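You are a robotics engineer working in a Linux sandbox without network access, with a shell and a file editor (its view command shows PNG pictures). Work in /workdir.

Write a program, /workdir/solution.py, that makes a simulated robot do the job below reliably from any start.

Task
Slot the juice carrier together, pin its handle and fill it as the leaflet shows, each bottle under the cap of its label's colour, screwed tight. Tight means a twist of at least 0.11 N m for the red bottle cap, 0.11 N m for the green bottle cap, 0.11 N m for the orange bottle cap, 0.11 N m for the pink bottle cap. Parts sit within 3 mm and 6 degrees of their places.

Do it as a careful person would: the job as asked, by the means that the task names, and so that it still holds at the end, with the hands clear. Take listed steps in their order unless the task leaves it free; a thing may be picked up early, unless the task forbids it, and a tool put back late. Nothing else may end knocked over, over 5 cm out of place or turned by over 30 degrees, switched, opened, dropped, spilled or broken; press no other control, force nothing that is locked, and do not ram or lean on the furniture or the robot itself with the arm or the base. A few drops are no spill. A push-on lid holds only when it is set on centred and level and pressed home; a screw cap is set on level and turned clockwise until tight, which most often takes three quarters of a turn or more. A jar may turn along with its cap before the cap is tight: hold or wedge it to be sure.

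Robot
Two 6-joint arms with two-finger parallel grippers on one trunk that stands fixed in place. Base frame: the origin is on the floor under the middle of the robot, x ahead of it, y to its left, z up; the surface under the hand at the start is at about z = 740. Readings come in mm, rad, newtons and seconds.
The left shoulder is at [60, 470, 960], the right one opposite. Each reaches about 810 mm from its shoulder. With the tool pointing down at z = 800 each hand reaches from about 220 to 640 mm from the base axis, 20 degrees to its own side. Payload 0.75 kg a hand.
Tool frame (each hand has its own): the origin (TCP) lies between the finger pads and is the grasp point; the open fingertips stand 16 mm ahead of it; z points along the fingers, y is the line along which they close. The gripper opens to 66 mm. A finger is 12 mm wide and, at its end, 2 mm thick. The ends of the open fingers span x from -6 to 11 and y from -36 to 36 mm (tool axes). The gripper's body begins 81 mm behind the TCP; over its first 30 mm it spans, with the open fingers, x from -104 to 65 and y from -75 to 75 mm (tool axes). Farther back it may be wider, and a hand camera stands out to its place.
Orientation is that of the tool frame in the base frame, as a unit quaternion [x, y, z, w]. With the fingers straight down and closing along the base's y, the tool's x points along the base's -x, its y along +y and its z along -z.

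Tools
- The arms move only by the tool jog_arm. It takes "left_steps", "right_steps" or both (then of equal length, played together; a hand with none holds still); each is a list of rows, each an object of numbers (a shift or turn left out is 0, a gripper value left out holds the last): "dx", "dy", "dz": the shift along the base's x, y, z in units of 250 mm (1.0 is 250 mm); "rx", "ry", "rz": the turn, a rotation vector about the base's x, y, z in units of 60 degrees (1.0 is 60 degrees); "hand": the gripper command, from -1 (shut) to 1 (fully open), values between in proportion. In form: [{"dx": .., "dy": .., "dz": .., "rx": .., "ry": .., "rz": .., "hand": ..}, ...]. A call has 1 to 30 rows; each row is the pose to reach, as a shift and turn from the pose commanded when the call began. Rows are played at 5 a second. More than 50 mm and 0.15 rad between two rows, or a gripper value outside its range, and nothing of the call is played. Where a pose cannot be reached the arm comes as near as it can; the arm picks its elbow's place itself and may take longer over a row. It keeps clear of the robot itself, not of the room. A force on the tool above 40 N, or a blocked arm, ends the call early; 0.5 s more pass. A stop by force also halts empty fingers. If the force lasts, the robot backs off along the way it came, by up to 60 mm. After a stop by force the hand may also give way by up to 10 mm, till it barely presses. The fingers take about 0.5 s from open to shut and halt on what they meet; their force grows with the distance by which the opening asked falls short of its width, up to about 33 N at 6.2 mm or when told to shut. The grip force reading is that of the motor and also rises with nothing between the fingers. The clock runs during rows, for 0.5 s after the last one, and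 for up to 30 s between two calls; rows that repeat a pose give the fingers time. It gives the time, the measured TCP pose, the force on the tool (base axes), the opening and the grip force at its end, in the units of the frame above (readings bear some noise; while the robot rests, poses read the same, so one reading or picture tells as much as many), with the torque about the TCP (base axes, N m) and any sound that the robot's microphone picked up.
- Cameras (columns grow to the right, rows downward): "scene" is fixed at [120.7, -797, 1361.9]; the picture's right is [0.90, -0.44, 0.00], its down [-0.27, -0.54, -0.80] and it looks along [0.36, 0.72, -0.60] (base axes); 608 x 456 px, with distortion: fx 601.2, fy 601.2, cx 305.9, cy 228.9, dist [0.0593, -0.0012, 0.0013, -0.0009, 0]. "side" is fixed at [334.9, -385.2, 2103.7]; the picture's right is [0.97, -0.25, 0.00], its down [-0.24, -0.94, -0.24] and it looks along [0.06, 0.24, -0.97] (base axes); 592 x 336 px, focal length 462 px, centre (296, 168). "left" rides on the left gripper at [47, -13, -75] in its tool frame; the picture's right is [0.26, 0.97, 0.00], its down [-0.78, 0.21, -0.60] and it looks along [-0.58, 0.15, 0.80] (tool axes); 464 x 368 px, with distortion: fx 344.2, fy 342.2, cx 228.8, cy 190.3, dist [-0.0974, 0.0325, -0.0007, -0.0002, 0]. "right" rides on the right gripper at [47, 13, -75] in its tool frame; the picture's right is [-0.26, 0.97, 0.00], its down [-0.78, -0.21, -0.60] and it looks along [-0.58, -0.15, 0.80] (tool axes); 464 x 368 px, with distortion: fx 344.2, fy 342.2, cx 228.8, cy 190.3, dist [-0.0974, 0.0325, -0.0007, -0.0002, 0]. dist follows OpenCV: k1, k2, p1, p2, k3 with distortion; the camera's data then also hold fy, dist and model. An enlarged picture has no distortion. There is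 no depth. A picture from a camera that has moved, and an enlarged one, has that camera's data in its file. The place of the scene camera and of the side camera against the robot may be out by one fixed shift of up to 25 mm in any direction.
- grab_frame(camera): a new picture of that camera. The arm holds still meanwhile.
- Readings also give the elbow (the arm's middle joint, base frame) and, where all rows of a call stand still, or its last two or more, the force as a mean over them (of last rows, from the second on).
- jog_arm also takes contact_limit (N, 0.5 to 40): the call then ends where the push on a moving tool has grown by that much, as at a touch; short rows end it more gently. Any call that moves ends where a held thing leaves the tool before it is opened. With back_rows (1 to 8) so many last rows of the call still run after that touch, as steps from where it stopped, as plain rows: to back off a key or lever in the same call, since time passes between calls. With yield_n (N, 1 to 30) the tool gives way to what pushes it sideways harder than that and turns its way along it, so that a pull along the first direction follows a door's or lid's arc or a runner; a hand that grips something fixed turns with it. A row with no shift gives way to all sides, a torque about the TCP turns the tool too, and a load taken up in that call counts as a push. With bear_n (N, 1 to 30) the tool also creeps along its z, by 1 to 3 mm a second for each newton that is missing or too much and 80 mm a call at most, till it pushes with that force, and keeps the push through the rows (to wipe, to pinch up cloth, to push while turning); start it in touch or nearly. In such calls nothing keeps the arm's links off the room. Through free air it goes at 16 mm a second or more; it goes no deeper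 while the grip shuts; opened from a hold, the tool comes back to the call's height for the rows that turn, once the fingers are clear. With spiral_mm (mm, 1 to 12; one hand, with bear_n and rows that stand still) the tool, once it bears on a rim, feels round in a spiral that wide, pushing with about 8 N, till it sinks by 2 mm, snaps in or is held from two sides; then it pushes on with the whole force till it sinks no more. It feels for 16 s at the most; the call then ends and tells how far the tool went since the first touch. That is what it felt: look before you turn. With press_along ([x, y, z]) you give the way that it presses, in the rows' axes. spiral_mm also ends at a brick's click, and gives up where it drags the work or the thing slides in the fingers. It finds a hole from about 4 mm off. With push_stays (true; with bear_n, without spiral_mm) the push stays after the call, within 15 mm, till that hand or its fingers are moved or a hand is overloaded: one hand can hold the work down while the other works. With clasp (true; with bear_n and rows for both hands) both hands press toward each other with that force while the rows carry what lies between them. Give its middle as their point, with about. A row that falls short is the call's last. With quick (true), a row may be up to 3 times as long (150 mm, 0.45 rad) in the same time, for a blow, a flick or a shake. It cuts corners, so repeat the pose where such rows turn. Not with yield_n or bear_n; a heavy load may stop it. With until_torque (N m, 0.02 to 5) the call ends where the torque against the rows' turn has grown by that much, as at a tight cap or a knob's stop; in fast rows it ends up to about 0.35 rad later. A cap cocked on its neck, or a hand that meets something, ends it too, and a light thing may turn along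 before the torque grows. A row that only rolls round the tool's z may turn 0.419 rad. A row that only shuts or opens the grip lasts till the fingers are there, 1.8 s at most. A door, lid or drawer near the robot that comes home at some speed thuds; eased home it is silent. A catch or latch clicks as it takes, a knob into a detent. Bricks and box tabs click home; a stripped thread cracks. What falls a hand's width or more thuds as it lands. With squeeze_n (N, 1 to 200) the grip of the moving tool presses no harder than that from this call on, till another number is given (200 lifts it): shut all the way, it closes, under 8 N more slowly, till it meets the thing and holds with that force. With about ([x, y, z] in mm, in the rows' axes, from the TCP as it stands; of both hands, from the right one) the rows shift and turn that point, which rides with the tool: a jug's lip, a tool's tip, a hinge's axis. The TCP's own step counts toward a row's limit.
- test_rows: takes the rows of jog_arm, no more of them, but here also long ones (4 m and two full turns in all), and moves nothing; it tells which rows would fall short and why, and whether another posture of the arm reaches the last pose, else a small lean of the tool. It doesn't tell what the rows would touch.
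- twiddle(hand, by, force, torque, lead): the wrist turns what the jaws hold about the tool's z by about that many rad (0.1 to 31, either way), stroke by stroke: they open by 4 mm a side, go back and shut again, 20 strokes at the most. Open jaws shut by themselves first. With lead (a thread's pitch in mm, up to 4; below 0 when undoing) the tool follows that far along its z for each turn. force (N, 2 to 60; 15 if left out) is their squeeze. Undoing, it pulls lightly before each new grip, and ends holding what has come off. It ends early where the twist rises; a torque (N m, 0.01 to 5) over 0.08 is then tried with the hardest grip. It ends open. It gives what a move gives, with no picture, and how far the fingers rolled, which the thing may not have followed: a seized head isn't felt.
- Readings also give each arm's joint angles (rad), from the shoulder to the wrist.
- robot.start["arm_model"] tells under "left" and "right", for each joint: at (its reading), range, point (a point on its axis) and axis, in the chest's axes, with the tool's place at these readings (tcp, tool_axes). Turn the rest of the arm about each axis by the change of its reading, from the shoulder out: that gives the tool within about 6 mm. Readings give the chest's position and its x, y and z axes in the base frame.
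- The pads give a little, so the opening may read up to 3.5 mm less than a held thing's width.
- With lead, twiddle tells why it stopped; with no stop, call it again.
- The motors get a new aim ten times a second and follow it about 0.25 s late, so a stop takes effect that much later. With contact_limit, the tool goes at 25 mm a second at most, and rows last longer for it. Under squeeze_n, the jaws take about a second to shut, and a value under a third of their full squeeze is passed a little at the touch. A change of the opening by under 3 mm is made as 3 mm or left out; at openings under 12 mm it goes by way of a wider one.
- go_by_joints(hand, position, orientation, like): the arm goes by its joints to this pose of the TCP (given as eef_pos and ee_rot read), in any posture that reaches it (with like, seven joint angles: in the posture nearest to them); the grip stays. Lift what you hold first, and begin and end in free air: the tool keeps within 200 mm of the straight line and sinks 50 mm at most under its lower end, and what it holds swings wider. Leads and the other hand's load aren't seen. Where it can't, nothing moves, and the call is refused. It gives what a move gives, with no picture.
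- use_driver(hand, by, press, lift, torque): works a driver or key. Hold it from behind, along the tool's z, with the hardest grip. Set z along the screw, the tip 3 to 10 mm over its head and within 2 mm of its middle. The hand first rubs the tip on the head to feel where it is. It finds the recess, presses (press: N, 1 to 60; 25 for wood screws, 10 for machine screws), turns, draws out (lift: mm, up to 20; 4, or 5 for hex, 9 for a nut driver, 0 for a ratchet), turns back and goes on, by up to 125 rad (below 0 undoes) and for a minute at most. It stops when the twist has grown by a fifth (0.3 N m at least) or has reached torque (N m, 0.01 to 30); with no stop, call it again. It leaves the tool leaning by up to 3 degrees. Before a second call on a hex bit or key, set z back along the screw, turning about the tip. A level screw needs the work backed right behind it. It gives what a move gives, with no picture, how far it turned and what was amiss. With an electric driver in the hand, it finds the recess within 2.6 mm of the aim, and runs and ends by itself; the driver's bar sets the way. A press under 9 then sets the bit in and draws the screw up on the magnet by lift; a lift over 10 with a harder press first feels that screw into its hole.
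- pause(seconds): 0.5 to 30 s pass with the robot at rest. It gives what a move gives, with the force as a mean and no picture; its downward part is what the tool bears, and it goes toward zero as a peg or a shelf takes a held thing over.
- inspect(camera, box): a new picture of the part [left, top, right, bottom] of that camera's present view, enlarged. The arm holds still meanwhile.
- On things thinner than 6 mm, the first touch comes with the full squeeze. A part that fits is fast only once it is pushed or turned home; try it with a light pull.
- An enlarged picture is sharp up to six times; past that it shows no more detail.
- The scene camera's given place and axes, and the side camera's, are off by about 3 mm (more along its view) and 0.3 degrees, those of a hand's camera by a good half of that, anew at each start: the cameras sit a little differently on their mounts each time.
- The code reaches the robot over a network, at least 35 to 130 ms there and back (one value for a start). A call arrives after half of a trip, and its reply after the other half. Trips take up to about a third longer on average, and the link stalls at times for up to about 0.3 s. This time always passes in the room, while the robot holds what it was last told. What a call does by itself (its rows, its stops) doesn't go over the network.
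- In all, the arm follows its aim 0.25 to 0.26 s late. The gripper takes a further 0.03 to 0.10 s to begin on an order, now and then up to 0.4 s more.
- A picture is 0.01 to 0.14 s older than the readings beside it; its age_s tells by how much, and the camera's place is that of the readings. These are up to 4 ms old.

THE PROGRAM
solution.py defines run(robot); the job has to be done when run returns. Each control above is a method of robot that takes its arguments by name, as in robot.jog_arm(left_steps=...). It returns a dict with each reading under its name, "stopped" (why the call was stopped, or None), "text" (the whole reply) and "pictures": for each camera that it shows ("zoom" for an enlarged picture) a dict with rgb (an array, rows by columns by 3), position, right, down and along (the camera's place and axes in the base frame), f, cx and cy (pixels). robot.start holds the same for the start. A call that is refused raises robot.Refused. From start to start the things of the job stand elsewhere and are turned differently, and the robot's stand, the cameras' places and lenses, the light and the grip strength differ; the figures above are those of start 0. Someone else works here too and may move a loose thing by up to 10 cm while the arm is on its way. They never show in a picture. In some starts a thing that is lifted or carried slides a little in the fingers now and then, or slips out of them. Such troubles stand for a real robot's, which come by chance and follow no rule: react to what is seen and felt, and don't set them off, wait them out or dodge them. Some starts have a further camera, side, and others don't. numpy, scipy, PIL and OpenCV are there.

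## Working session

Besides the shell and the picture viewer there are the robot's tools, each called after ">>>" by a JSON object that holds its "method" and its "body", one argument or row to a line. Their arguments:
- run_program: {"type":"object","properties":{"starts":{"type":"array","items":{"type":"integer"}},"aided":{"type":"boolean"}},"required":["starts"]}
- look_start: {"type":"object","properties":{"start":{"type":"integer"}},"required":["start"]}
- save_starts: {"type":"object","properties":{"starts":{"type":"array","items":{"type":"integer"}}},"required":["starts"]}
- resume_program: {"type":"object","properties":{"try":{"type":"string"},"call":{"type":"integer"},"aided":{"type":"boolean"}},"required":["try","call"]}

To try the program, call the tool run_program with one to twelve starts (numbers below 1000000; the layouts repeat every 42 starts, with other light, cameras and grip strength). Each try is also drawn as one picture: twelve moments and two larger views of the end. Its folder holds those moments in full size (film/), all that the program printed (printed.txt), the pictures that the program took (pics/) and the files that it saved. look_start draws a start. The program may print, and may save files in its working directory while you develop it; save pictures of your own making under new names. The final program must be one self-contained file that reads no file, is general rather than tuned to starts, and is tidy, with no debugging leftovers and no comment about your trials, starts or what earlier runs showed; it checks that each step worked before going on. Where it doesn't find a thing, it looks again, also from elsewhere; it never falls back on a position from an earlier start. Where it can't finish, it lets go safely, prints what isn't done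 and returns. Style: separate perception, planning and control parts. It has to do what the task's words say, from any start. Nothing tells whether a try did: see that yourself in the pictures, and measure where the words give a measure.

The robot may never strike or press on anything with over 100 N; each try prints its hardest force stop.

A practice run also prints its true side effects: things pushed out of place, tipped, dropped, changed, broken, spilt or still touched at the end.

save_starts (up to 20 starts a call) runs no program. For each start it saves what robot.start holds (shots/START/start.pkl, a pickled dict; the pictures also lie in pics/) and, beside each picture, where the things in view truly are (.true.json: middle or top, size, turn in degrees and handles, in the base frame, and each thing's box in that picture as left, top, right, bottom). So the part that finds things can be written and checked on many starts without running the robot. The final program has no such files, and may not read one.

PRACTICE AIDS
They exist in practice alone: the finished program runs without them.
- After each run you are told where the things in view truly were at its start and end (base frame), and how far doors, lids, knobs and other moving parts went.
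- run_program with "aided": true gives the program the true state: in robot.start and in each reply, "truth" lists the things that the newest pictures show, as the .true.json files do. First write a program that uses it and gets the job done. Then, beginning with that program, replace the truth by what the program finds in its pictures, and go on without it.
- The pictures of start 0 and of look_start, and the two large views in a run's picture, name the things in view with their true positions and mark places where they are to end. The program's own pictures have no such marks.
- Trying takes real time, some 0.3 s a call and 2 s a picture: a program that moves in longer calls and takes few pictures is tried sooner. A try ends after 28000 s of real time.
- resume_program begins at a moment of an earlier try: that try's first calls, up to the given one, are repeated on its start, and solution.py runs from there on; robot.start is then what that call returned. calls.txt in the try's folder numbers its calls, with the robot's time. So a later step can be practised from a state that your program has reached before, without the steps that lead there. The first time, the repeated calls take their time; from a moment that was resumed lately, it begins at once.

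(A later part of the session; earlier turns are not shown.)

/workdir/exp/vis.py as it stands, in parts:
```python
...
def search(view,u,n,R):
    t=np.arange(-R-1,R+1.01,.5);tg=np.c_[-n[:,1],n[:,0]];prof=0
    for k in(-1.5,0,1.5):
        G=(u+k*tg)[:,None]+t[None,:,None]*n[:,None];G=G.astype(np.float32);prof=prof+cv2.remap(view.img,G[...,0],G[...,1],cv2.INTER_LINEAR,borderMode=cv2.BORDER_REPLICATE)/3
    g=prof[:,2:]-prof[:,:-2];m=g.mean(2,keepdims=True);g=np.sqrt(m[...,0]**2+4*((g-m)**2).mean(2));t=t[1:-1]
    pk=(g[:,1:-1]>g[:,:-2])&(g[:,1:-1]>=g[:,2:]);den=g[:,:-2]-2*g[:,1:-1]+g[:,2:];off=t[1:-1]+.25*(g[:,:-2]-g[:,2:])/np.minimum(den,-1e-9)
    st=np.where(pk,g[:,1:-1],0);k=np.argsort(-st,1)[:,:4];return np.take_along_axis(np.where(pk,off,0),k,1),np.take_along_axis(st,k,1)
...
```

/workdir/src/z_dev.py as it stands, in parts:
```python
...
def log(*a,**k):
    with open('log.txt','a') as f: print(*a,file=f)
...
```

```bash
cd /workdir && cat > t34.py <<'EOF'
import re,glob,numpy as np
d=lambda a:(np.array(a)+180)%360-180
rows=[]
for f in sorted(glob.glob('runs/04[0125]*/log.txt')):
    s=open(f).read()
    for blk in s.split('== step ')[1:]:
        if 'tightening' not in blk[:30]: continue
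        col=blk.split()[3]
        L=[l for l in blk.split('\n') if 'TRUE top' in l]
        by=[float(re.search(r' byaw (-?[\d.]+)',l).group(1)) for l in L]
        rel=[float(x) for x in re.findall(r' rel (-?[\d.]+)',blk)]
        w=np.array(re.findall(r'wring (-?[\d.]+) (-?[\d.]+) (-?[\d.]+)',blk),float)
        Fz=[float(re.findall(r'-?[\d.]+',l)[-1]) for l in blk.split('\n') if 'wring' in l and 'drawn' in l]
        st=re.search(r'strokes (\w+) \S+ (\S+) (\S+)',blk)
        if len(by)<2: continue
        db=-d(np.diff(by))
        rows.append((db.max(),'%s %-6s %s %s %s drel %s Fz %.0f dbottle %s'%(f[5:16],col,st.group(1)[0],st.group(2)[:2],st.group(3)[:2],-d(rel[-1]-rel[0]) if rel else '',np.median(Fz),db[:12].astype(int))))
for r in sorted(rows)[:25]: print(r[1])
print(len(rows),np.percentile([r[0] for r in rows],[10,25,50,75]))
EOF
python t34.py
```

```text
040_start52 pink   r 28 55 drel  Fz 23 dbottle [2 2 3]
040_start50 orange r 16 25 drel 11.0 Fz 20 dbottle [2 4 4 5 5 5 3]
041_start61 pink   r 28 40 drel -19.0 Fz 23 dbottle [5 3 1 3]
041_start53 pink   r 28 40 drel  Fz 23 dbottle [4 4 6]
045_start71 orange r 22 35 drel 5.0 Fz 22 dbottle [6 5 5 6 6 6 4]
042_start52 pink   r 22 45 drel  Fz 22 dbottle [4 2 0 7]
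042_start67 orange r 22 30 drel 11.0 Fz 20 dbottle [6 4 7]
045_start68 pink   r 28 40 drel -24.0 Fz 23 dbottle [7 4 5]
040_start46 pink   r 28 45 drel  Fz 23 dbottle [5 8 3]
042_start59 orange r 16 30 drel 9.0 Fz 21 dbottle [4 8 7 4 5 4 4]
042_start59 pink   r 22 30 drel  Fz 21 dbottle [8 5 6 4 4 3 3]
045_start55 pink   r 16 35 drel  Fz 27 dbottle [5 6 8]
040_start50 pink   r 22 35 drel -22.0 Fz 22 dbottle [9 6 5]
041_start42 orange r 22 30 drel 10.0 Fz 19 dbottle [ 5  4 10  8  9  8  4]
041_start61 red    l 28 55 drel 14.0 Fz 23 dbottle [ 8 10  5]
041_start56 orange r 16 35 drel 10.0 Fz 19 dbottle [ 8  6  8  5  7 11 11]
041_start56 pink   r 22 35 drel  Fz 22 dbottle [11  7  8  5  6  8  4]
045_start68 orange r 28 30 drel 8.0 Fz 22 dbottle [11  8  4]
042_start52 orange r 16 25 drel 6.0 Fz 22 dbottle [ 6 12  5  4  9  9  3]
042_start64 pink   r 22 35 drel 17.0 Fz 23 dbottle [ 7 12 12]
045_start71 pink   r 28 40 drel -109.0 Fz 23 dbottle [ 5  5  5  4  5  3 12]
042_start52 red    l 28 40 drel 9.0 Fz 23 dbottle [ 3  4 -1 13]
042_start65 pink   r 28 40 drel  Fz 23 dbottle [13  6  7]
040_start60 pink   r 22 50 drel  Fz 24 dbottle [ 5  8 16]
041_start55 pink   r 22 30 drel -51.0 Fz 21 dbottle [ 2  5  7  5 14 16  0]
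87 [ 8. 13. 23. 28.]
```

```bash
cd /workdir && ls && wc -l src/*.py && cat build.py && cat src/z_dev.py
```

```text
build.py
cal12.pkl
dbg.py
e1.py
ed.py
exp
lay.py
lay2.py
ld.py
mm.py
mont.py
old
out.sh
pics
runs
shots
show.py
solution.py
src
src_042
start0
t1.py
t10.py
t11.py
t12.py
t13.py
t14.py
t15.py
t16.py
t17.py
t18.py
t19.py
t2.py
t20.py
t21.py
t22.py
t23.py
t24.py
t25.py
t26.py
t27.py
t28.py
t29.py
t3.py
t30.py
t31.py
t32.py
t33.py
t34.py
t4.py
t5.py
t6.py
t7.py
t8.py
t9.py
v
x_nudge.py
   212 src/a_geometry.py
   321 src/b_models.py
   326 src/c_vision.py
   334 src/d_find.py
   748 src/e_plan.py
   252 src/f_control.py
   554 src/g_skills.py
   522 src/h_job.py
   102 src/z_dev.py
  3371 total
"""build.py final | dev [last] [checkpoint file]"""
import sys,glob,base64,re
mode=sys.argv[1];out=''
for f in sorted(glob.glob('/workdir/src/*.py')):
    if 'z_dev' in f and mode=='final': continue
    L=open(f).read().split('\n')
    if L[0].startswith('from ') and L[0].endswith('import *'): L=['','']+L[1:]
    if mode=='final': L=[l for l in L if not l.endswith('#dbg')]
    out+='\n'.join(L).rstrip('\n')+'\n'
if mode!='final':
    out+='LAST=%s\nCHECKPOINT=%r\n'%(sys.argv[2] if len(sys.argv)>2 else 99,base64.b64encode(open(sys.argv[3],'rb').read()).decode() if len(sys.argv)>3 and sys.argv[3] else '')
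if len(sys.argv)>4: out+=open(sys.argv[4]).read()
open('/workdir/solution.py','w').write(out);compile(out,'s','exec')
if len(sys.argv)>3 and sys.argv[3]:
    sys.path[:0]=['/workdir/src'];import z_dev;print('step, call:',z_dev.restore(open(sys.argv[3],'rb').read())[1:3])
from h_job import *
import pickle,sys,types,time,io,base64,zlib,traceback
np.set_printoptions(precision=1,suppress=True,linewidth=250)
NOSIDE=0
DEV={'n':0,'k':0,'t':0,'truth':{}}
def fmt(a):
    if isinstance(a,np.ndarray) and a.shape==(6,): return '[%.1f %.1f %.1f | %.1f %.1f %.1f]'%(*a[:3],*(a[3:]/DEG))
    if isinstance(a,(float,np.floating)): return '%.2f'%a
    if isinstance(a,tuple): return '('+' '.join(map(fmt,a))+')'
    return str(a)
def mem():
    import resource
def note(*a): log(*map(fmt,a))
def log(*a,**k):
    with open('log.txt','a') as f: print(*a,file=f)
def dump(job,tag,views,fits,before,**kw):
    DEV['k']+=1;ims=[]
    note('#%d c%d'%(DEV['k'],DEV['n']),tag,'+'.join(v.camera for v in views),*[x for f,b in zip(fits,before) for x in ('m%.2f/%d'%(f.match,f.count),untwist(inv(b)@f.T),'sd',np.sqrt(np.diag(f.covariance))[:3])],*[x for k,v in kw.items() for x in (k,v)])
    for v in views:
        im=np.ascontiguousarray(v.rgb[:,:,::-1]);im=cv2.resize(im,None,fx=640/im.shape[1],fy=640/im.shape[1],interpolation=cv2.INTER_CUBIC);k=640/v.rgb.shape[1];im=(255*(im/255)**.75).astype(np.uint8)
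        for i,f in enumerate(fits):
            m=v.marks(f.shape,f.T,[h.moved(g.T) for g in fits if g is not f for h in g.shape.hulls])
            for u in v.pixels(apply(f.T,m[:,:3])): cv2.circle(im,tuple(np.round((u+.5)*k-.5).astype(int).tolist()),1,[(0,255,0),(255,255,0),(255,0,255)][i%3],-1)
        ims.append(np.pad(im,((0,max(0,510-len(im))),(0,0),(0,0)))[:510])
    cv2.imwrite('d%03d.jpg'%DEV['k'],np.hstack(ims),[1,88])
FRUIT={'red':'pomegranate','green':'apple','orange':'orange juice','pink':'raspberry'}
def spy_cap(job,arm,tag):
    if not DEV['truth']: return
    if 'rim' in tag or 'nudged' in tag: return
    if 'view' not in tag: job.link.picture('scene')
    tr=lambda name: ([v for k,v in DEV['truth'].items() if name in k]+[None])[0]
    c,b,f=tr(DEV['colour']+' bottle cap'),tr(FRUIT[DEV['colour']]),tr('floor');C=flat(*f['centre'][:2],f['yaw']*DEG)
    o=apply(inv(C),b['centre'])[:2];o=np.abs(o)-26
    note('  TRUE',tag,'| off',o,'byaw',b['yaw'],b['tilt'],*(('cap z',c['centre'][2],c['tilt'],'yaw',c['yaw'],'rel',wrap(c['yaw']-b['yaw'],360)) if c else ()))
def audit(job):
    if not DEV['truth']: return
    job.link.picture('side' if 'side' in DEV['cams'] else 'scene');L=DEV['last'];f=DEV['truth']['carrier floor']
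    F=flat(*f['centre'][:2],f['yaw']*DEG)
    if job.scene and abs(yaw_of(inv(F)@job.scene.carrier.T))>2: F=F@spin(Z*np.pi)
    P={'cross board':[(T,21) for T in CROSS_PLACES],'side board':[(T,25) for T in SIDE_PLACES],'handle board':[(HANDLE_PLACE,69)],'locking pin':[(T@shift(13.5,0,0),0) for T in PIN_PLACES]}
    out=[]
    for t in L:
        ps=P.get(t['name']) or [(CELLS[c],47.75) for c in CELLS if FRUIT[c] in t['name']] or [(CELLS[c],CAP_DOWN+7.5) for c in CELLS if t['name']==c+' bottle cap']
        if not ps: continue
        o=min((apply(inv(F),t['centre'])-T[:3,3]-Z*z for T,z in ps),key=np.linalg.norm)
        if np.linalg.norm(o)<25: out.append('%s%s %s y%d t%s'%('!!'*int(np.linalg.norm(o)>3),t['name'][:9],o,0 if 'bottle' in t['name'] else wrap(t['yaw']-f['yaw'],90),t['tilt']))
    log('AUDIT',' | '.join(out))
class Spy:
    def __init__(s,r): s.r=r;s.start=r.start;s.Refused=r.Refused
    def __getattr__(s,name):
        def call(**kw):
            DEV['n']+=1;r=getattr(s.r,name)(**kw);DEV['t']=r.get('time_s',DEV['t'])
            if name not in('grab_frame','inspect'):
                extra=[l for l in r['text'].split('\n') if l and not l.startswith(('left_','right_','chest','time_s','left joints','right joints','stops so'))]
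                if extra or r['stopped']: log('   !c%d'%DEV['n'],name,r['stopped'],extra)
            for t in r.get('truth') or []: DEV['truth'][t['name']]=t
            if r.get('truth'): DEV['last']=r['truth']
            return r
        return call
class Pk(pickle.Pickler):
    def persistent_id(s,o):
        if isinstance(o,type) and globals().get(o.__name__) is o: return ('g',o.__name__)
        if isinstance(o,Spy): return ('r',)
        for k,v in SHAPES.items():
            if o is v: return ('s',k)
    def reducer_override(s,o):
        if type(o).__name__ in('View',):
            d=dict(o.__dict__,_directions=None,_hsv=None,_colours={},image=None,blockers=[]);return object.__new__,(type(o),),d
        return NotImplemented
class Un(pickle.Unpickler):
    def persistent_load(s,p): return globals()[p[1]] if p[0]=='g' else SHAPES[p[1]] if p[0]=='s' else DEV['spy']
def save(job,k):
    r=job.link.readings;job.link.readings={a:b for a,b in r.items() if a not in('pictures','arm_model')}
    f=io.BytesIO();Pk(f).dump((job,k,DEV['n'],DEV['k']));open('ck%02d.bin'%k,'wb').write(zlib.compress(f.getvalue()));job.link.readings=r
def restore(b,spy=None):
    DEV['spy']=spy;r=Un(io.BytesIO(zlib.decompress(b))).load();job=r[0];job.__dict__.setdefault('tours',2)
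    for a in job.arms.values(): a.__dict__.setdefault('opening',a.width)
    for t in job.scene.things if job.scene else []: t.__dict__.setdefault('home',t.T);t.__dict__.setdefault('bound_for',None);t.__dict__.setdefault('lost_at',None)
    return r
def run(robot):
    spy=Spy(robot);first=0;DEV['cams']=['side','scene'] if CHECKPOINT else list(robot.start['pictures'])
    if not CHECKPOINT and NOSIDE and int(abs(robot.start['left_eef_pos'][0])*10)%NOSIDE==0:
        spy.start=dict(robot.start,pictures={k:v for k,v in robot.start['pictures'].items() if k!='side'});log('NO SIDE CAMERA');print('side camera ignored')
    if CHECKPOINT: job,first,DEV['n'],DEV['k']=restore(base64.b64decode(CHECKPOINT),spy);job.scene.__dict__.setdefault('right',-420)
    else: job=Job(spy)
    t0=time.time()
    if 'experiment' in globals(): return experiment(job)
    for k,(description,step,*arguments) in enumerate(job.steps()):
        if k<first: continue
        if k>=LAST: break
        if k>first: save(job,k)
        log('== step',k,description,'call',DEV['n'],'t',DEV['t'],'real %.0f'%(time.time()-t0),mem(),flush=True)
        try: job.carry_out(step,*arguments)
        except Exception as e:
            log(traceback.format_exc());print('FAILED',description,traceback.format_exc().split('\n')[-2]);save(job,99)
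            if not isinstance(e,Trouble) or step not in(job.fit_cap,job.tighten_cap,job.centre_bottle,job.check_pins,job.check_bottles): break
        if k in(11,28,31):
            try: audit(job)
            except Exception: log(traceback.format_exc())
    else: k+=1
    save(job,k if k==LAST or k==len(job.steps()) else 98);print('== end call',DEV['n'],'t',DEV['t'],'real %.0f'%(time.time()-t0),mem())
```

```bash
cd /workdir && cat src/h_job.py
```

```text
from g_skills import *
# ======================================================================== the job

SURVEY = {'left': [(470, 330, .1, .25, 430), (590, 120, .45, .35, 450), (420, 20, .75, .2, 430), (270, 150, .9, 0, 400)],
          'right': [(400, 430, 0, .2, 430), (610, 320, .2, .35, 450), (560, 100, .5, .3, 450), (390, 60, .8, .15, 430),
                    (270, 220, .8, 0, 400)]}
STOCK = [(kind, colour) for kind in ROUND for colour in CELLS] + [('pin', None)] * 2
ATTEMPTS = 5


class Job(Worker):
    """The steps of the leaflet, each one checked."""

    def __init__(self, robot):
        super().__init__(robot)
        self.tours = 0

    def steps(self):
        """What is to be done, in order: (description, method, arguments)."""
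        steps = [('finding the things', self.survey), ('bringing the floor within reach', self.prepare)]
        for k, (kind, place) in enumerate(BOARD_PLACES):
            steps.append((f'slotting in board {k + 1} ({kind})', self.fit_board, kind, place))
        for k, place in enumerate(PIN_PLACES):
            steps.append((f'bringing the hole for pin {k + 1} within reach', self.prepare))
            steps.append((f'pushing pin {k + 1} home', self.fit_pin, place))
        steps.append(('bringing the cells within reach', self.prepare))
        steps += [(f'standing the {colour} bottle in its cell', self.fit_bottle, colour) for colour in CELLS]
        for colour in CELLS:
            steps += [(f'screwing the {colour} cap on', self.fit_cap, colour),
                      (f'tightening the {colour} cap', self.tighten_cap, colour)]
        steps += [(f'centring the {colour} bottle', self.centre_bottle, colour) for colour in CELLS]
        steps += [('setting the pins right', self.check_pins), ('checking the bottles', self.check_bottles)]
        return steps + [('taking the hands away', self.retire)]

    def carry_out(self, step, *arguments):
        """Does a step, setting things right and beginning anew as long as it goes wrong."""
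        trouble = None
        for attempt in range(ATTEMPTS):
            try:
                if trouble:
                    self.recover(trouble, attempt)
                return step(*arguments)
            except Trouble as error:
                note('TROUBLE', attempt, repr(error), DEV['n'], traceback.extract_tb(error.__traceback__)[-2][2:3], traceback.extract_tb(error.__traceback__)[-1][2:3])  #dbg
                trouble = error
        raise trouble

    def recover(self, trouble, attempt):
        held = self.busy and self.busy.held
        self.get_clear(keep=held and held.kind in BOARDS and attempt % 3)
        if self.scene:
            self.relocate(self.scene.carrier)
            if isinstance(trouble, Missing) and trouble.thing is not self.scene.carrier:
                self.reclaim(trouble.thing)
            if isinstance(trouble, OutOfReach):
                self.get_clear()
                self.prepare(leave=True)

    def give_up(self):
        """Sets down what is in the hand and takes the hands away, as far as that can be done."""
        for _ in range(3):
            try:
                return self.get_clear()
            except Trouble as trouble:
                print(f'Could not get clear: {trouble}.')

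    # -------------------------------------------------------------------- getting to know the scene

    def sight_floor(self, views):
        """Adds what some views show of the bare floor to the calibration; gives how many of them agree."""
        count = len(self.calibration.sightings)
        for view in views:
            fit = fit_floor(self.eyes.place(view), flat(*self.calibration.place))
            note('calib', view.camera, fit and fit.match)  #dbg
            if fit:
                self.calibration.add(view, fit)
        misses = self.calibration.solve()[count:]
        note('misses', misses, self.calibration.place)  #dbg
        return np.sum(misses < 3)

    def calibrate(self, arm):
        """Looks at the floor from many sides, and reads those pictures again once the arm's errors are known."""
        views = []
        for view in self.tour(arm, plan_calibration(arm.chain, np.r_[self.calibration.place[:2], TABLE + DECK], 8)):
            self.sight_floor([view])
            views.append(view)
        for _ in range(4):
            self.calibration.forget(arm.side)
            agreeing = self.sight_floor(views)
            if agreeing == len(views):
                break
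        if agreeing < 5:
            raise Trouble(f'the {arm.side} hand could not be calibrated')
        return views

    def tour(self, arm, postures):
        """Pictures from the hand's camera at each of the postures, the nearest one first."""
        postures = [q for q in postures if np.isfinite(q).all()]
        while postures:
            self.go(arm, postures.pop(np.argmin([np.abs(q - arm.q).max() for q in postures])))
            yield self.eyes.snap(arm.side)

    def survey_postures(self, arm):
        """Postures that between them show all of the table, from other sides each time."""
        s, swerve = SIDES[arm.side], (0, .4, -.4, .2, -.2)[self.tours // 2 % 5]
        self.tours += 1
        return [arm.chain.solve(arm.chain.looking_at(np.array([x, -s * y, TABLE + 10]), (azimuth + swerve) * s,
                                                     tilt + abs(swerve) / 4, distance))
                for x, y, azimuth, tilt, distance in SURVEY[arm.side]]

    def survey(self):
        """Calibrates arms and cameras on the carrier's floor and finds all things."""
        self.calibration.reset()
        eyes = [view.given[:3, 3] for view in self.eyes.wide.values()]
        for arm in self.arms.values():
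            arm.rest = plan_rest(arm.chain, eyes)
            arm.jump(arm.rest)
        views = self.eyes.overview()
        for arm in self.arms.values():
            views += self.tour(arm, self.survey_postures(arm))
        floor = find_floor(views)
        if floor is None:
            raise Trouble('the floor of the carrier is not to be seen')
        self.calibration.place = np.r_[floor[:2, 3], yaw_of(floor)]
        closer = self.calibrate(self.arms['right']) + self.calibrate(self.arms['left'])
        self.retire()
        self.sight_floor(self.eyes.close_ups(apply(flat(*self.calibration.place), SHAPES['floor'].corners), margin=35))
        views = [self.eyes.place(view) for view in views if self.calibration.count(view.camera)]
        closer = [self.eyes.place(view) for view in closer]
        try:
            self.scene = self.take_stock(views, closer)
        except Trouble:
            for arm in self.arms.values():
                views += self.tour(arm, self.survey_postures(arm))
            self.scene = self.take_stock(views, closer)
        self.eyes.wide = {camera: view for camera, view in self.eyes.wide.items() if self.calibration.count(camera)}

    def take_stock(self, views, closer):
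        things = [Thing('floor', flat(*self.calibration.place))]
        rack = find_rack(views + closer, solids(things))
        if not rack:
            raise Trouble('the rack of boards is not to be seen')
        things += rack
        things += filter(None, [find_leaflet(views, solids(things))])
        views = views + closer
        for kind, colour in STOCK:
            thing, sure = find_loose(views, kind, colour, solids(things))
            note('found', thing, sure, thing and thing.T[:2, 3])  #dbg
            if sure < .3:
                raise Trouble(f'a {kind} is not to be seen')
            things.append(thing)
        label = label_side(views, things[0].T, solids(things))
        note('label', label)  #dbg
        if label < 0:
            things[0].T = things[0].T @ spin(Z * np.pi)
        front, left = find_table(views, things)
        things += find_strangers(views, things) + [Thing('stand', flat(0, 0))]
        dump(self, 'stock', views[:2], [Fit(t.shape, t.T, spread(0, 0)) for t in things], [])  #dbg
        return Scene(things, front, left)

    def searches(self, point):
        """More and more pictures of the table round a point, and at last of all of it, each with its area."""
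        self.retire()
        for arm in self.arms.values():
            if arm.width < 20 and not arm.held:
                arm.grip(50)
        point, others = np.r_[point[:2], TABLE + 10], self.obstacles(self.arms['right'])
        area, points = around(shift(point), 130), point + np.vstack([ring(r, 0) for r in (50, 110)])
        yield self.eyes.overview() + self.eyes.close_ups(points, margin=30), area
        sights = []
        for arm in sorted(self.arms.values(), key=lambda arm: np.linalg.norm(arm.chain.shoulder - point)) * 2:
            T = plan_view(arm.chain, point, points, 110, others, sights)
            if T is not None:
                self.go(arm, arm.chain.solve(T))
                sights.append(unit(point - (T @ arm.chain.mount)[:3, 3]))
                yield [self.eyes.snap(arm.side)], area
        for arm in self.arms.values():
            yield list(self.tour(arm, self.survey_postures(arm))), WORK_AREA

    def relocate(self, thing):
        """Looks for a thing that is not where it was; what was wrongly taken for it before is a stranger."""
        if thing.lost_at is not None:
            self.scene.things.append(Thing('stranger', flat(*thing.T[:2, 3])))
            thing.T, thing.lost_at = thing.lost_at, None
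        others, views = self.scene.screens([thing] + self.scene.cargo * (thing is self.scene.carrier)), []
        for more, area in self.searches(thing.T[:3, 3]):
            views += more
            if thing.loose:
                T = find_again(views, thing, others, self.scene.on_table(area))
            else:
                fit = locate(views, thing, others, (4.5, 16, 120) if thing is self.scene.carrier else (4.5, 16))
                T = resting(thing, fit.T) if fit.match > MATCH[thing.kind] else None
                note('match', fit.match)  #dbg
            dump(self, f'relocate {thing}', more[:3], [] if T is None else [Fit(thing.shape, T, spread(0, 0))], [thing.T])  #dbg
            if T is not None:
                thing.lost_at = thing.T if thing.loose and gap(T, thing.T) > 150 else None
                self.scene.move(thing, T)
                return
        raise Trouble(f'the {thing} is nowhere to be seen')

    def reclaim(self, thing):
        """Looks on the table for a thing that has gone missing; failing that it may be where it was bound for."""
        self.scene.unload(thing)
        thing.T = thing.home
        try:
            self.relocate(thing)
        except Trouble:
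            if thing.bound_for is None:
                raise
            thing.T = self.scene.carrier.T @ thing.bound_for
            self.scene.load(thing)
            self.retire()

    def refresh(self):
        """Makes sure by the fixed cameras that the loose things still stand where they stood."""
        views = self.eyes.overview()
        for thing in self.scene.loose([arm.held for arm in self.arms.values()]):
            others = self.scene.screens([thing])
            clear = [view for view in views if view.sees(thing.points(), others).mean() > .85]
            model = model_of(thing)
            if clear and colour_at(clear, model, model.T, others) < .15:
                note('moved?', thing, [v.camera for v in clear])  #dbg
                self.relocate(thing)

    # -------------------------------------------------------------------- moving things

    def park(self, thing, takers=tuple(SIDES), keep_out=None, sweeps=(), grip=None, depth=0):
        """Sets a loose thing aside, where one of the takers can fetch it."""
        def berth():
            found = plan_parking(self.scene, self.chains, thing, takers, keep_out, sweeps, grip)
            if not found:
                raise OutOfReach(f'there is no room to set the {thing} down')
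            return found

        keep_out = keep_out or Thing('carrier', self.scene.carrier.T).hulls()
        self.let_go(self.transfer(thing, berth, None, keep_out, depth + 1))

    def make_way(self, sweeps, but, keep_out=None, depth=0):
        """Sets aside one loose thing that is in the hand's way; tells whether there was any."""
        blockers = in_the_way(sweeps, self.scene.loose(but))
        if blockers:
            keep_out = keep_out or Thing('carrier', self.scene.carrier.T).hulls()
            self.park(blockers[0], keep_out=keep_out, sweeps=sweeps, depth=depth)
        return bool(blockers)

    def transfer(self, thing, berth_of, host, keep_out=None, depth=0):
        """Brings a thing to its berth, clearing the way or changing hands if need be; gives the arm that holds it."""
        arm = self.busy_with(thing)
        if arm:
            berth = berth_of()
            plan = plan_transfer(self.scene, {arm.side: arm.chain}, thing, berth, inv(arm.in_hand))
            if plan:
                self.put(plan, berth, host)
                return arm
            self.put_back(arm)
        for _ in range(7):
            berth = berth_of()
            plan = plan_transfer(self.scene, self.chains, thing, berth)
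            note('plan', thing, plan and (plan.side, plan.cost, lean_of(plan.grip @ DOWN) / DEG, plan.opening, plan.short, in_the_way(plan.sweeps, self.scene.loose([thing]))))  #dbg
            if plan is None:
                takers = takers_of(self.scene, self.chains, thing, berth)
                if not (takers and thing.loose) or depth:
                    raise OutOfReach(f'the place for the {thing} is out of reach')
                self.park(thing, takers, grip=PIN_GRIP if thing.kind == 'pin' else None)
            elif depth > 1 or not self.make_way(plan.sweeps, [thing], keep_out, depth):
                thing.home, thing.bound_for = thing.T, host and inv(self.scene.carrier.T) @ plan.goal @ plan.turn
                if self.take(thing, plan):
                    self.put(plan, berth, host)
                    return self.arms[plan.side]
                self.relocate(thing)
        raise Trouble(f'no way was found to move the {thing}')

    def reach(self, paths, widths, costs, but):
        """Chooses among ways to work at the carrier and clears the chosen one; gives the arm and the choice."""
        for _ in range(5):
            plan = plan_reach(self.scene, self.chains, paths, widths, costs, but)
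            note('reach', plan and plan[:3])  #dbg
            if plan is None:
                break
            if not self.make_way(plan.sweeps, but):
                return self.arms[plan.side], plan.choice
        raise OutOfReach(f'the {but[0]} cannot be reached')

    def clear_site(self, site, keep_out=()):
        """Sets aside, as far as there is room, the things that the carrier would shut in at a site."""
        for thing in trapped(self.scene, self.chains, site):
            note('trapped', thing)  #dbg
            try:
                self.park(thing, keep_out=Thing('carrier', site).hulls() + list(keep_out))
            except OutOfReach:
                continue

    def move_carrier(self, site, jobs, margin):
        """Slides the carrier to a site, near enough for some jobs; tells whether there was a way."""
        scene, cleared, near = self.scene, False, (8, 5)
        for _ in range(10):
            here = scene.carrier.T
            within = all(np.isfinite(job_cost(scene, self.chains, here[None], job)) for job in jobs)
            if alike(site, here, *near) and within:
                self.clear_site(here)
                return True
            plan = None if alike(site, here, 2, 1) else plan_drag(scene, self.chains, site, margin)
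            note('drag plan', plan and (plan.side, plan.cost, len(plan.sites), plan.blockers))  #dbg
            if plan is None:
                break
            swept = [hull.moved(T) for T in plan.sites[::3] for hull in footprint(12)]
            if plan.blockers:
                self.park(plan.blockers[0], keep_out=swept + Thing('carrier', site).hulls(), sweeps=plan.sweeps)
            elif not cleared:
                self.clear_site(site, swept)
                cleared = True
            elif not self.drag(plan):
                self.relocate(scene.carrier)
            elif alike(site, plan.sites[-1], 2, 1):
                near = (20, 8)
        return False

    # -------------------------------------------------------------------- the steps of the leaflet

    def prepare(self, leave=False):
        """Brings the carrier to where the coming steps are within reach, if that is worth it or must be."""
        self.refresh()
        now, *later = jobs_ahead(self.scene, self.chains)
        margin = 45 if self.scene.all('handle') else 25
        for jobs in [now, now[:4]][:1 + (len(now) > 4)]:
            for site in rank_sites(self.scene, self.chains, jobs, later, margin, leave):
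                note('site', len(jobs), site[:2, 3], yaw_of(site) / DEG, 'from', self.scene.carrier.T[:2, 3], yaw_of(self.scene.carrier.T) / DEG)  #dbg
                try:
                    if self.move_carrier(site, jobs, margin):
                        return
                except OutOfReach:
                    continue
        raise Trouble('the carrier cannot be brought within reach')

    def bring(self, part, host, place):
        """Takes a part to its place against a host, unless it is in the carrier already."""
        if part not in self.scene.cargo:
            if not self.busy_with(part):
                self.refresh()
            arm = self.transfer(part, lambda: berth_for(part.kind, host.T, place), host)
            self.scene.load(part)
            self.let_go(arm)

    def misfit(self, part, place):
        """Looks at a part in the carrier, from elsewhere if it is not seen at once; gives its twist from its place."""
        def look():
            at = self.seating(self.busy, part)[1]
            off = min((untwist(inv(place @ turn) @ at) for turn in likenesses(part.kind)), key=lambda x: abs(x[5]))
            note('MISFIT', part, off)  #dbg
            if part.kind == 'pin' and not -PIN_SHAFT < off[0] < 3:
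                part.T = self.scene.carrier.T @ part.bound_for
                raise Missing(part)
            return off

        if self.busy:
            with contextlib.suppress(Missing):
                return look()
        self.watch(part)
        return look()

    def watch(self, thing, sights=()):
        """Brings a hand's camera to where it sees a thing, across some lines of sight."""
        points = thing.points()
        for arm in sorted(self.arms.values(), key=lambda arm: np.linalg.norm(arm.chain.shoulder - points[0])):
            T = plan_view(arm.chain, points.mean(0), points, 50, self.scene.solids([thing]), sights)
            if T is not None:
                return self.go(arm, arm.chain.solve(T))
        raise Trouble(f'there is no view of the {thing}')

    def fit_board(self, kind, place):
        board = self.scene.first(kind)
        self.bring(board, self.scene.carrier, place)
        for _ in range(4):
            off = self.misfit(board, place)
            if np.linalg.norm(off[:3]) < 2.2 and np.linalg.norm(off[3:]) < 3.5 * DEG:
                return self.scene.build_in(board, place)
            paths, costs = tap_paths(board)
            arm, choice = self.reach(paths, (0, 0, 0), costs, [board])
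            self.tap(arm, paths[choice])
        raise Trouble(f'the {kind} board does not sit in its place')

    def fit_pin(self, place):
        scene = self.scene
        berth = berth_for('pin', scene.carrier.T, place)

        def cost(pin):
            plan = pin.loose and plan_transfer(scene, self.chains, pin, berth)
            return plan.cost if plan else np.inf if pin.loose else -1

        pin = min(scene.pins_left(), key=cost)
        self.bring(pin, scene.carrier, place)
        self.seat_pin(pin, place)
        scene.pinned.append(pin)

    def seat_pin(self, pin, place):
        """Works a pin that is in its hole till it is home and square; tells whether it was so already."""
        above = 3.7
        for attempt in range(6):
            off = self.misfit(pin, place)
            slack = attempt / 5
            if off[0] < -3.5:
                paths, widths, costs = squeeze_paths(place)
                arm, choice = self.reach(self.scene.carrier.T @ paths, widths, costs, [pin])
                above = self.squeeze(arm, pin, place, choice, above)
            elif off[0] < -2 - .7 * slack or abs(off[3]) > (4 + 1.5 * slack) * DEG:
                paths, widths, costs = square_paths(place)
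                arm, choice = self.reach(self.scene.carrier.T @ paths, widths, costs, [pin])
                self.roll(arm, pin, place, paths[choice])
            else:
                return attempt == 0
        raise Trouble('the pin does not sit in its place')

    def check_pins(self):
        """Sets the pins right, which the work on the bottles shakes round, till each has stayed so."""
        for turn in range(6):
            pin = self.scene.pinned[turn % 2]
            self.watch(pin)
            if self.seat_pin(pin, PIN_PLACES[turn % 2]) and turn:
                return
        raise Trouble('the pins do not stay square')

    def fit_bottle(self, colour):
        bottle = self.scene.first('bottle', colour)
        self.bring(bottle, self.scene.carrier, CELLS[colour])
        off = self.misfit(bottle, CELLS[colour])
        if np.abs(off[:2]).max() > 6 or abs(off[2]) > 3:
            raise Trouble(f'the {bottle} does not stand in its cell')
        bottle.T = self.scene.carrier.T @ CELLS[colour] @ shift(*off[:2], 0)

    def view_cap(self, colour, down=False):
        """Looks at a cap, which may be known to be screwed down, from where it can be turned.

        Gives the arm and the plan for that, and the poses of the cell and of the cap as this arm sees them.
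        """
        bottle, cap = self.scene.first('bottle', colour), self.scene.first('cap', colour)
        if cap.loose:
            raise Trouble(f'the {cap} is not on its bottle')
        cap.T = bottle.T @ shift(0, 0, CAP_DOWN if down else CAP_SET)
        plan = plan_strokes(self.scene, self.chains, bottle, cap)
        if plan is None:
            raise OutOfReach(f'the {cap} cannot be turned')
        arm = self.arms[plan.side]
        above = flat(*cap.T[:2, 3], plan.start - plan.sweep / 2, cap.T[2, 3]) @ plan.rim @ shift(0, 0, -APPROACH)
        self.hover(arm, above, RIM_OPENING + 3)
        carrier, at = self.seating(arm, cap, down)
        if np.abs(at - CELLS[colour])[:2, 3].max() > 9:
            raise Missing(cap)
        bottle.T[:2, 3] = cap.T[:2, 3]
        DEV['colour'] = colour  #dbg
        note('cap at', at[:3, 3] - CELLS[colour][:3, 3] - Z * CAP_DOWN, lean_of(at) / DEG, 'strokes', plan.side, plan.cost, lean_of(plan.rim @ DOWN) / DEG, plan.sweep / DEG)  #dbg
        spy_cap(self, arm, 'view')  #dbg
        return arm, plan, carrier @ CELLS[colour], carrier @ at

    def fit_cap(self, colour):
        bottle, cap = self.scene.first('bottle', colour), self.scene.first('cap', colour)

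        def is_down():
            cap.T = bottle.T @ shift(0, 0, CAP_DOWN + 1)
            at = self.seating(self.busy, cap)[1]
            note('down?', at[2, 3] - DECK - CAP_DOWN, lean_of(at) / DEG)  #dbg
            bottle.T[:2, 3] = cap.T[:2, 3]
            return at[2, 3] - DECK < CAP_DOWN + 2.3 and lean_of(at) < 8 * DEG

        if cap.loose:
            self.watch(bottle)
            self.fit_bottle(colour)
        self.bring(cap, bottle, shift(0, 0, CAP_SET))
        arm, plan, cell, seen = self.view_cap(colour)
        height = np.clip(seen[2, 3] - cell[2, 3], CAP_DOWN, CAP_SET + 2)
        self.run_down(arm, plan, np.r_[seen[:2, 3], cell[2, 3] + height], RUN_DOWN)
        if not is_down():
            self.watch(cap, [Z, Z])
            if not is_down():
                raise Trouble(f'the {cap} does not screw down')

    def tighten_cap(self, colour):
        """Stands the bottle in the outer corner of its cell, which keeps it from tipping, and wrings its cap."""
        bottle, cap = self.scene.first('bottle', colour), self.scene.first('cap', colour)
        if cap.loose:
            self.fit_cap(colour)
        arm, plan, cell, seen = self.view_cap(colour, down=True)
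        outward = self.scene.carrier.T[:3, :3] @ (np.sign(CELLS[colour][:3, 3]) * [1, 1, 0])
        corner = cell[:3, 3] + 3.5 * outward
        self.nudge(arm, plan, seen[:3, 3], corner)
        cap.T[:2, 3] = bottle.T[:2, 3] = corner[:2]
        self.tighten(arm, plan, bottle, cap, unit(outward))

    def centre_bottle(self, colour):
        for attempt, tolerance in enumerate((1.2, 1.4, 1.7, 2.0, 2.0, 2.2)):
            arm, plan, cell, seen = self.view_cap(colour, down=True)
            if np.linalg.norm((seen - cell)[:2, 3]) < tolerance:
                return
            if attempt < 5:
                self.nudge(arm, plan, seen[:3, 3], cell[:3, 3])
                self.scene.first('bottle', colour).T[:2, 3] = cell[:2, 3]
        raise Trouble(f'the {colour} bottle does not stand in the middle of its cell')

    def check_bottles(self):
        """Centres again the bottles that the work on the pins has shaken out of place."""
        for colour, cell in CELLS.items():
            cap = self.scene.first('cap', colour)
            self.watch(cap)
            off = (self.seating(self.busy, cap, upright=True)[1] - cell)[:2, 3]
            note('CHECK', colour, off)  #dbg
            if np.linalg.norm(off) > 2.2:
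                self.centre_bottle(colour)


def run(robot):
    job = Job(robot)
    steps, undone = job.steps(), []
    for k, (description, step, *arguments) in enumerate(steps):
        try:
            job.carry_out(step, *arguments)
        except Trouble as trouble:
            print(f'Gave up {description}: {trouble}.')
            job.give_up()
            if step not in (job.fit_cap, job.tighten_cap, job.centre_bottle, job.check_pins, job.check_bottles):
                undone += [description for description, *_ in steps[k:]]
                break
            undone.append(description)
    print(f'Not done: {", ".join(undone)}.' if undone else 'The carrier is built, pinned, filled and capped.')
```

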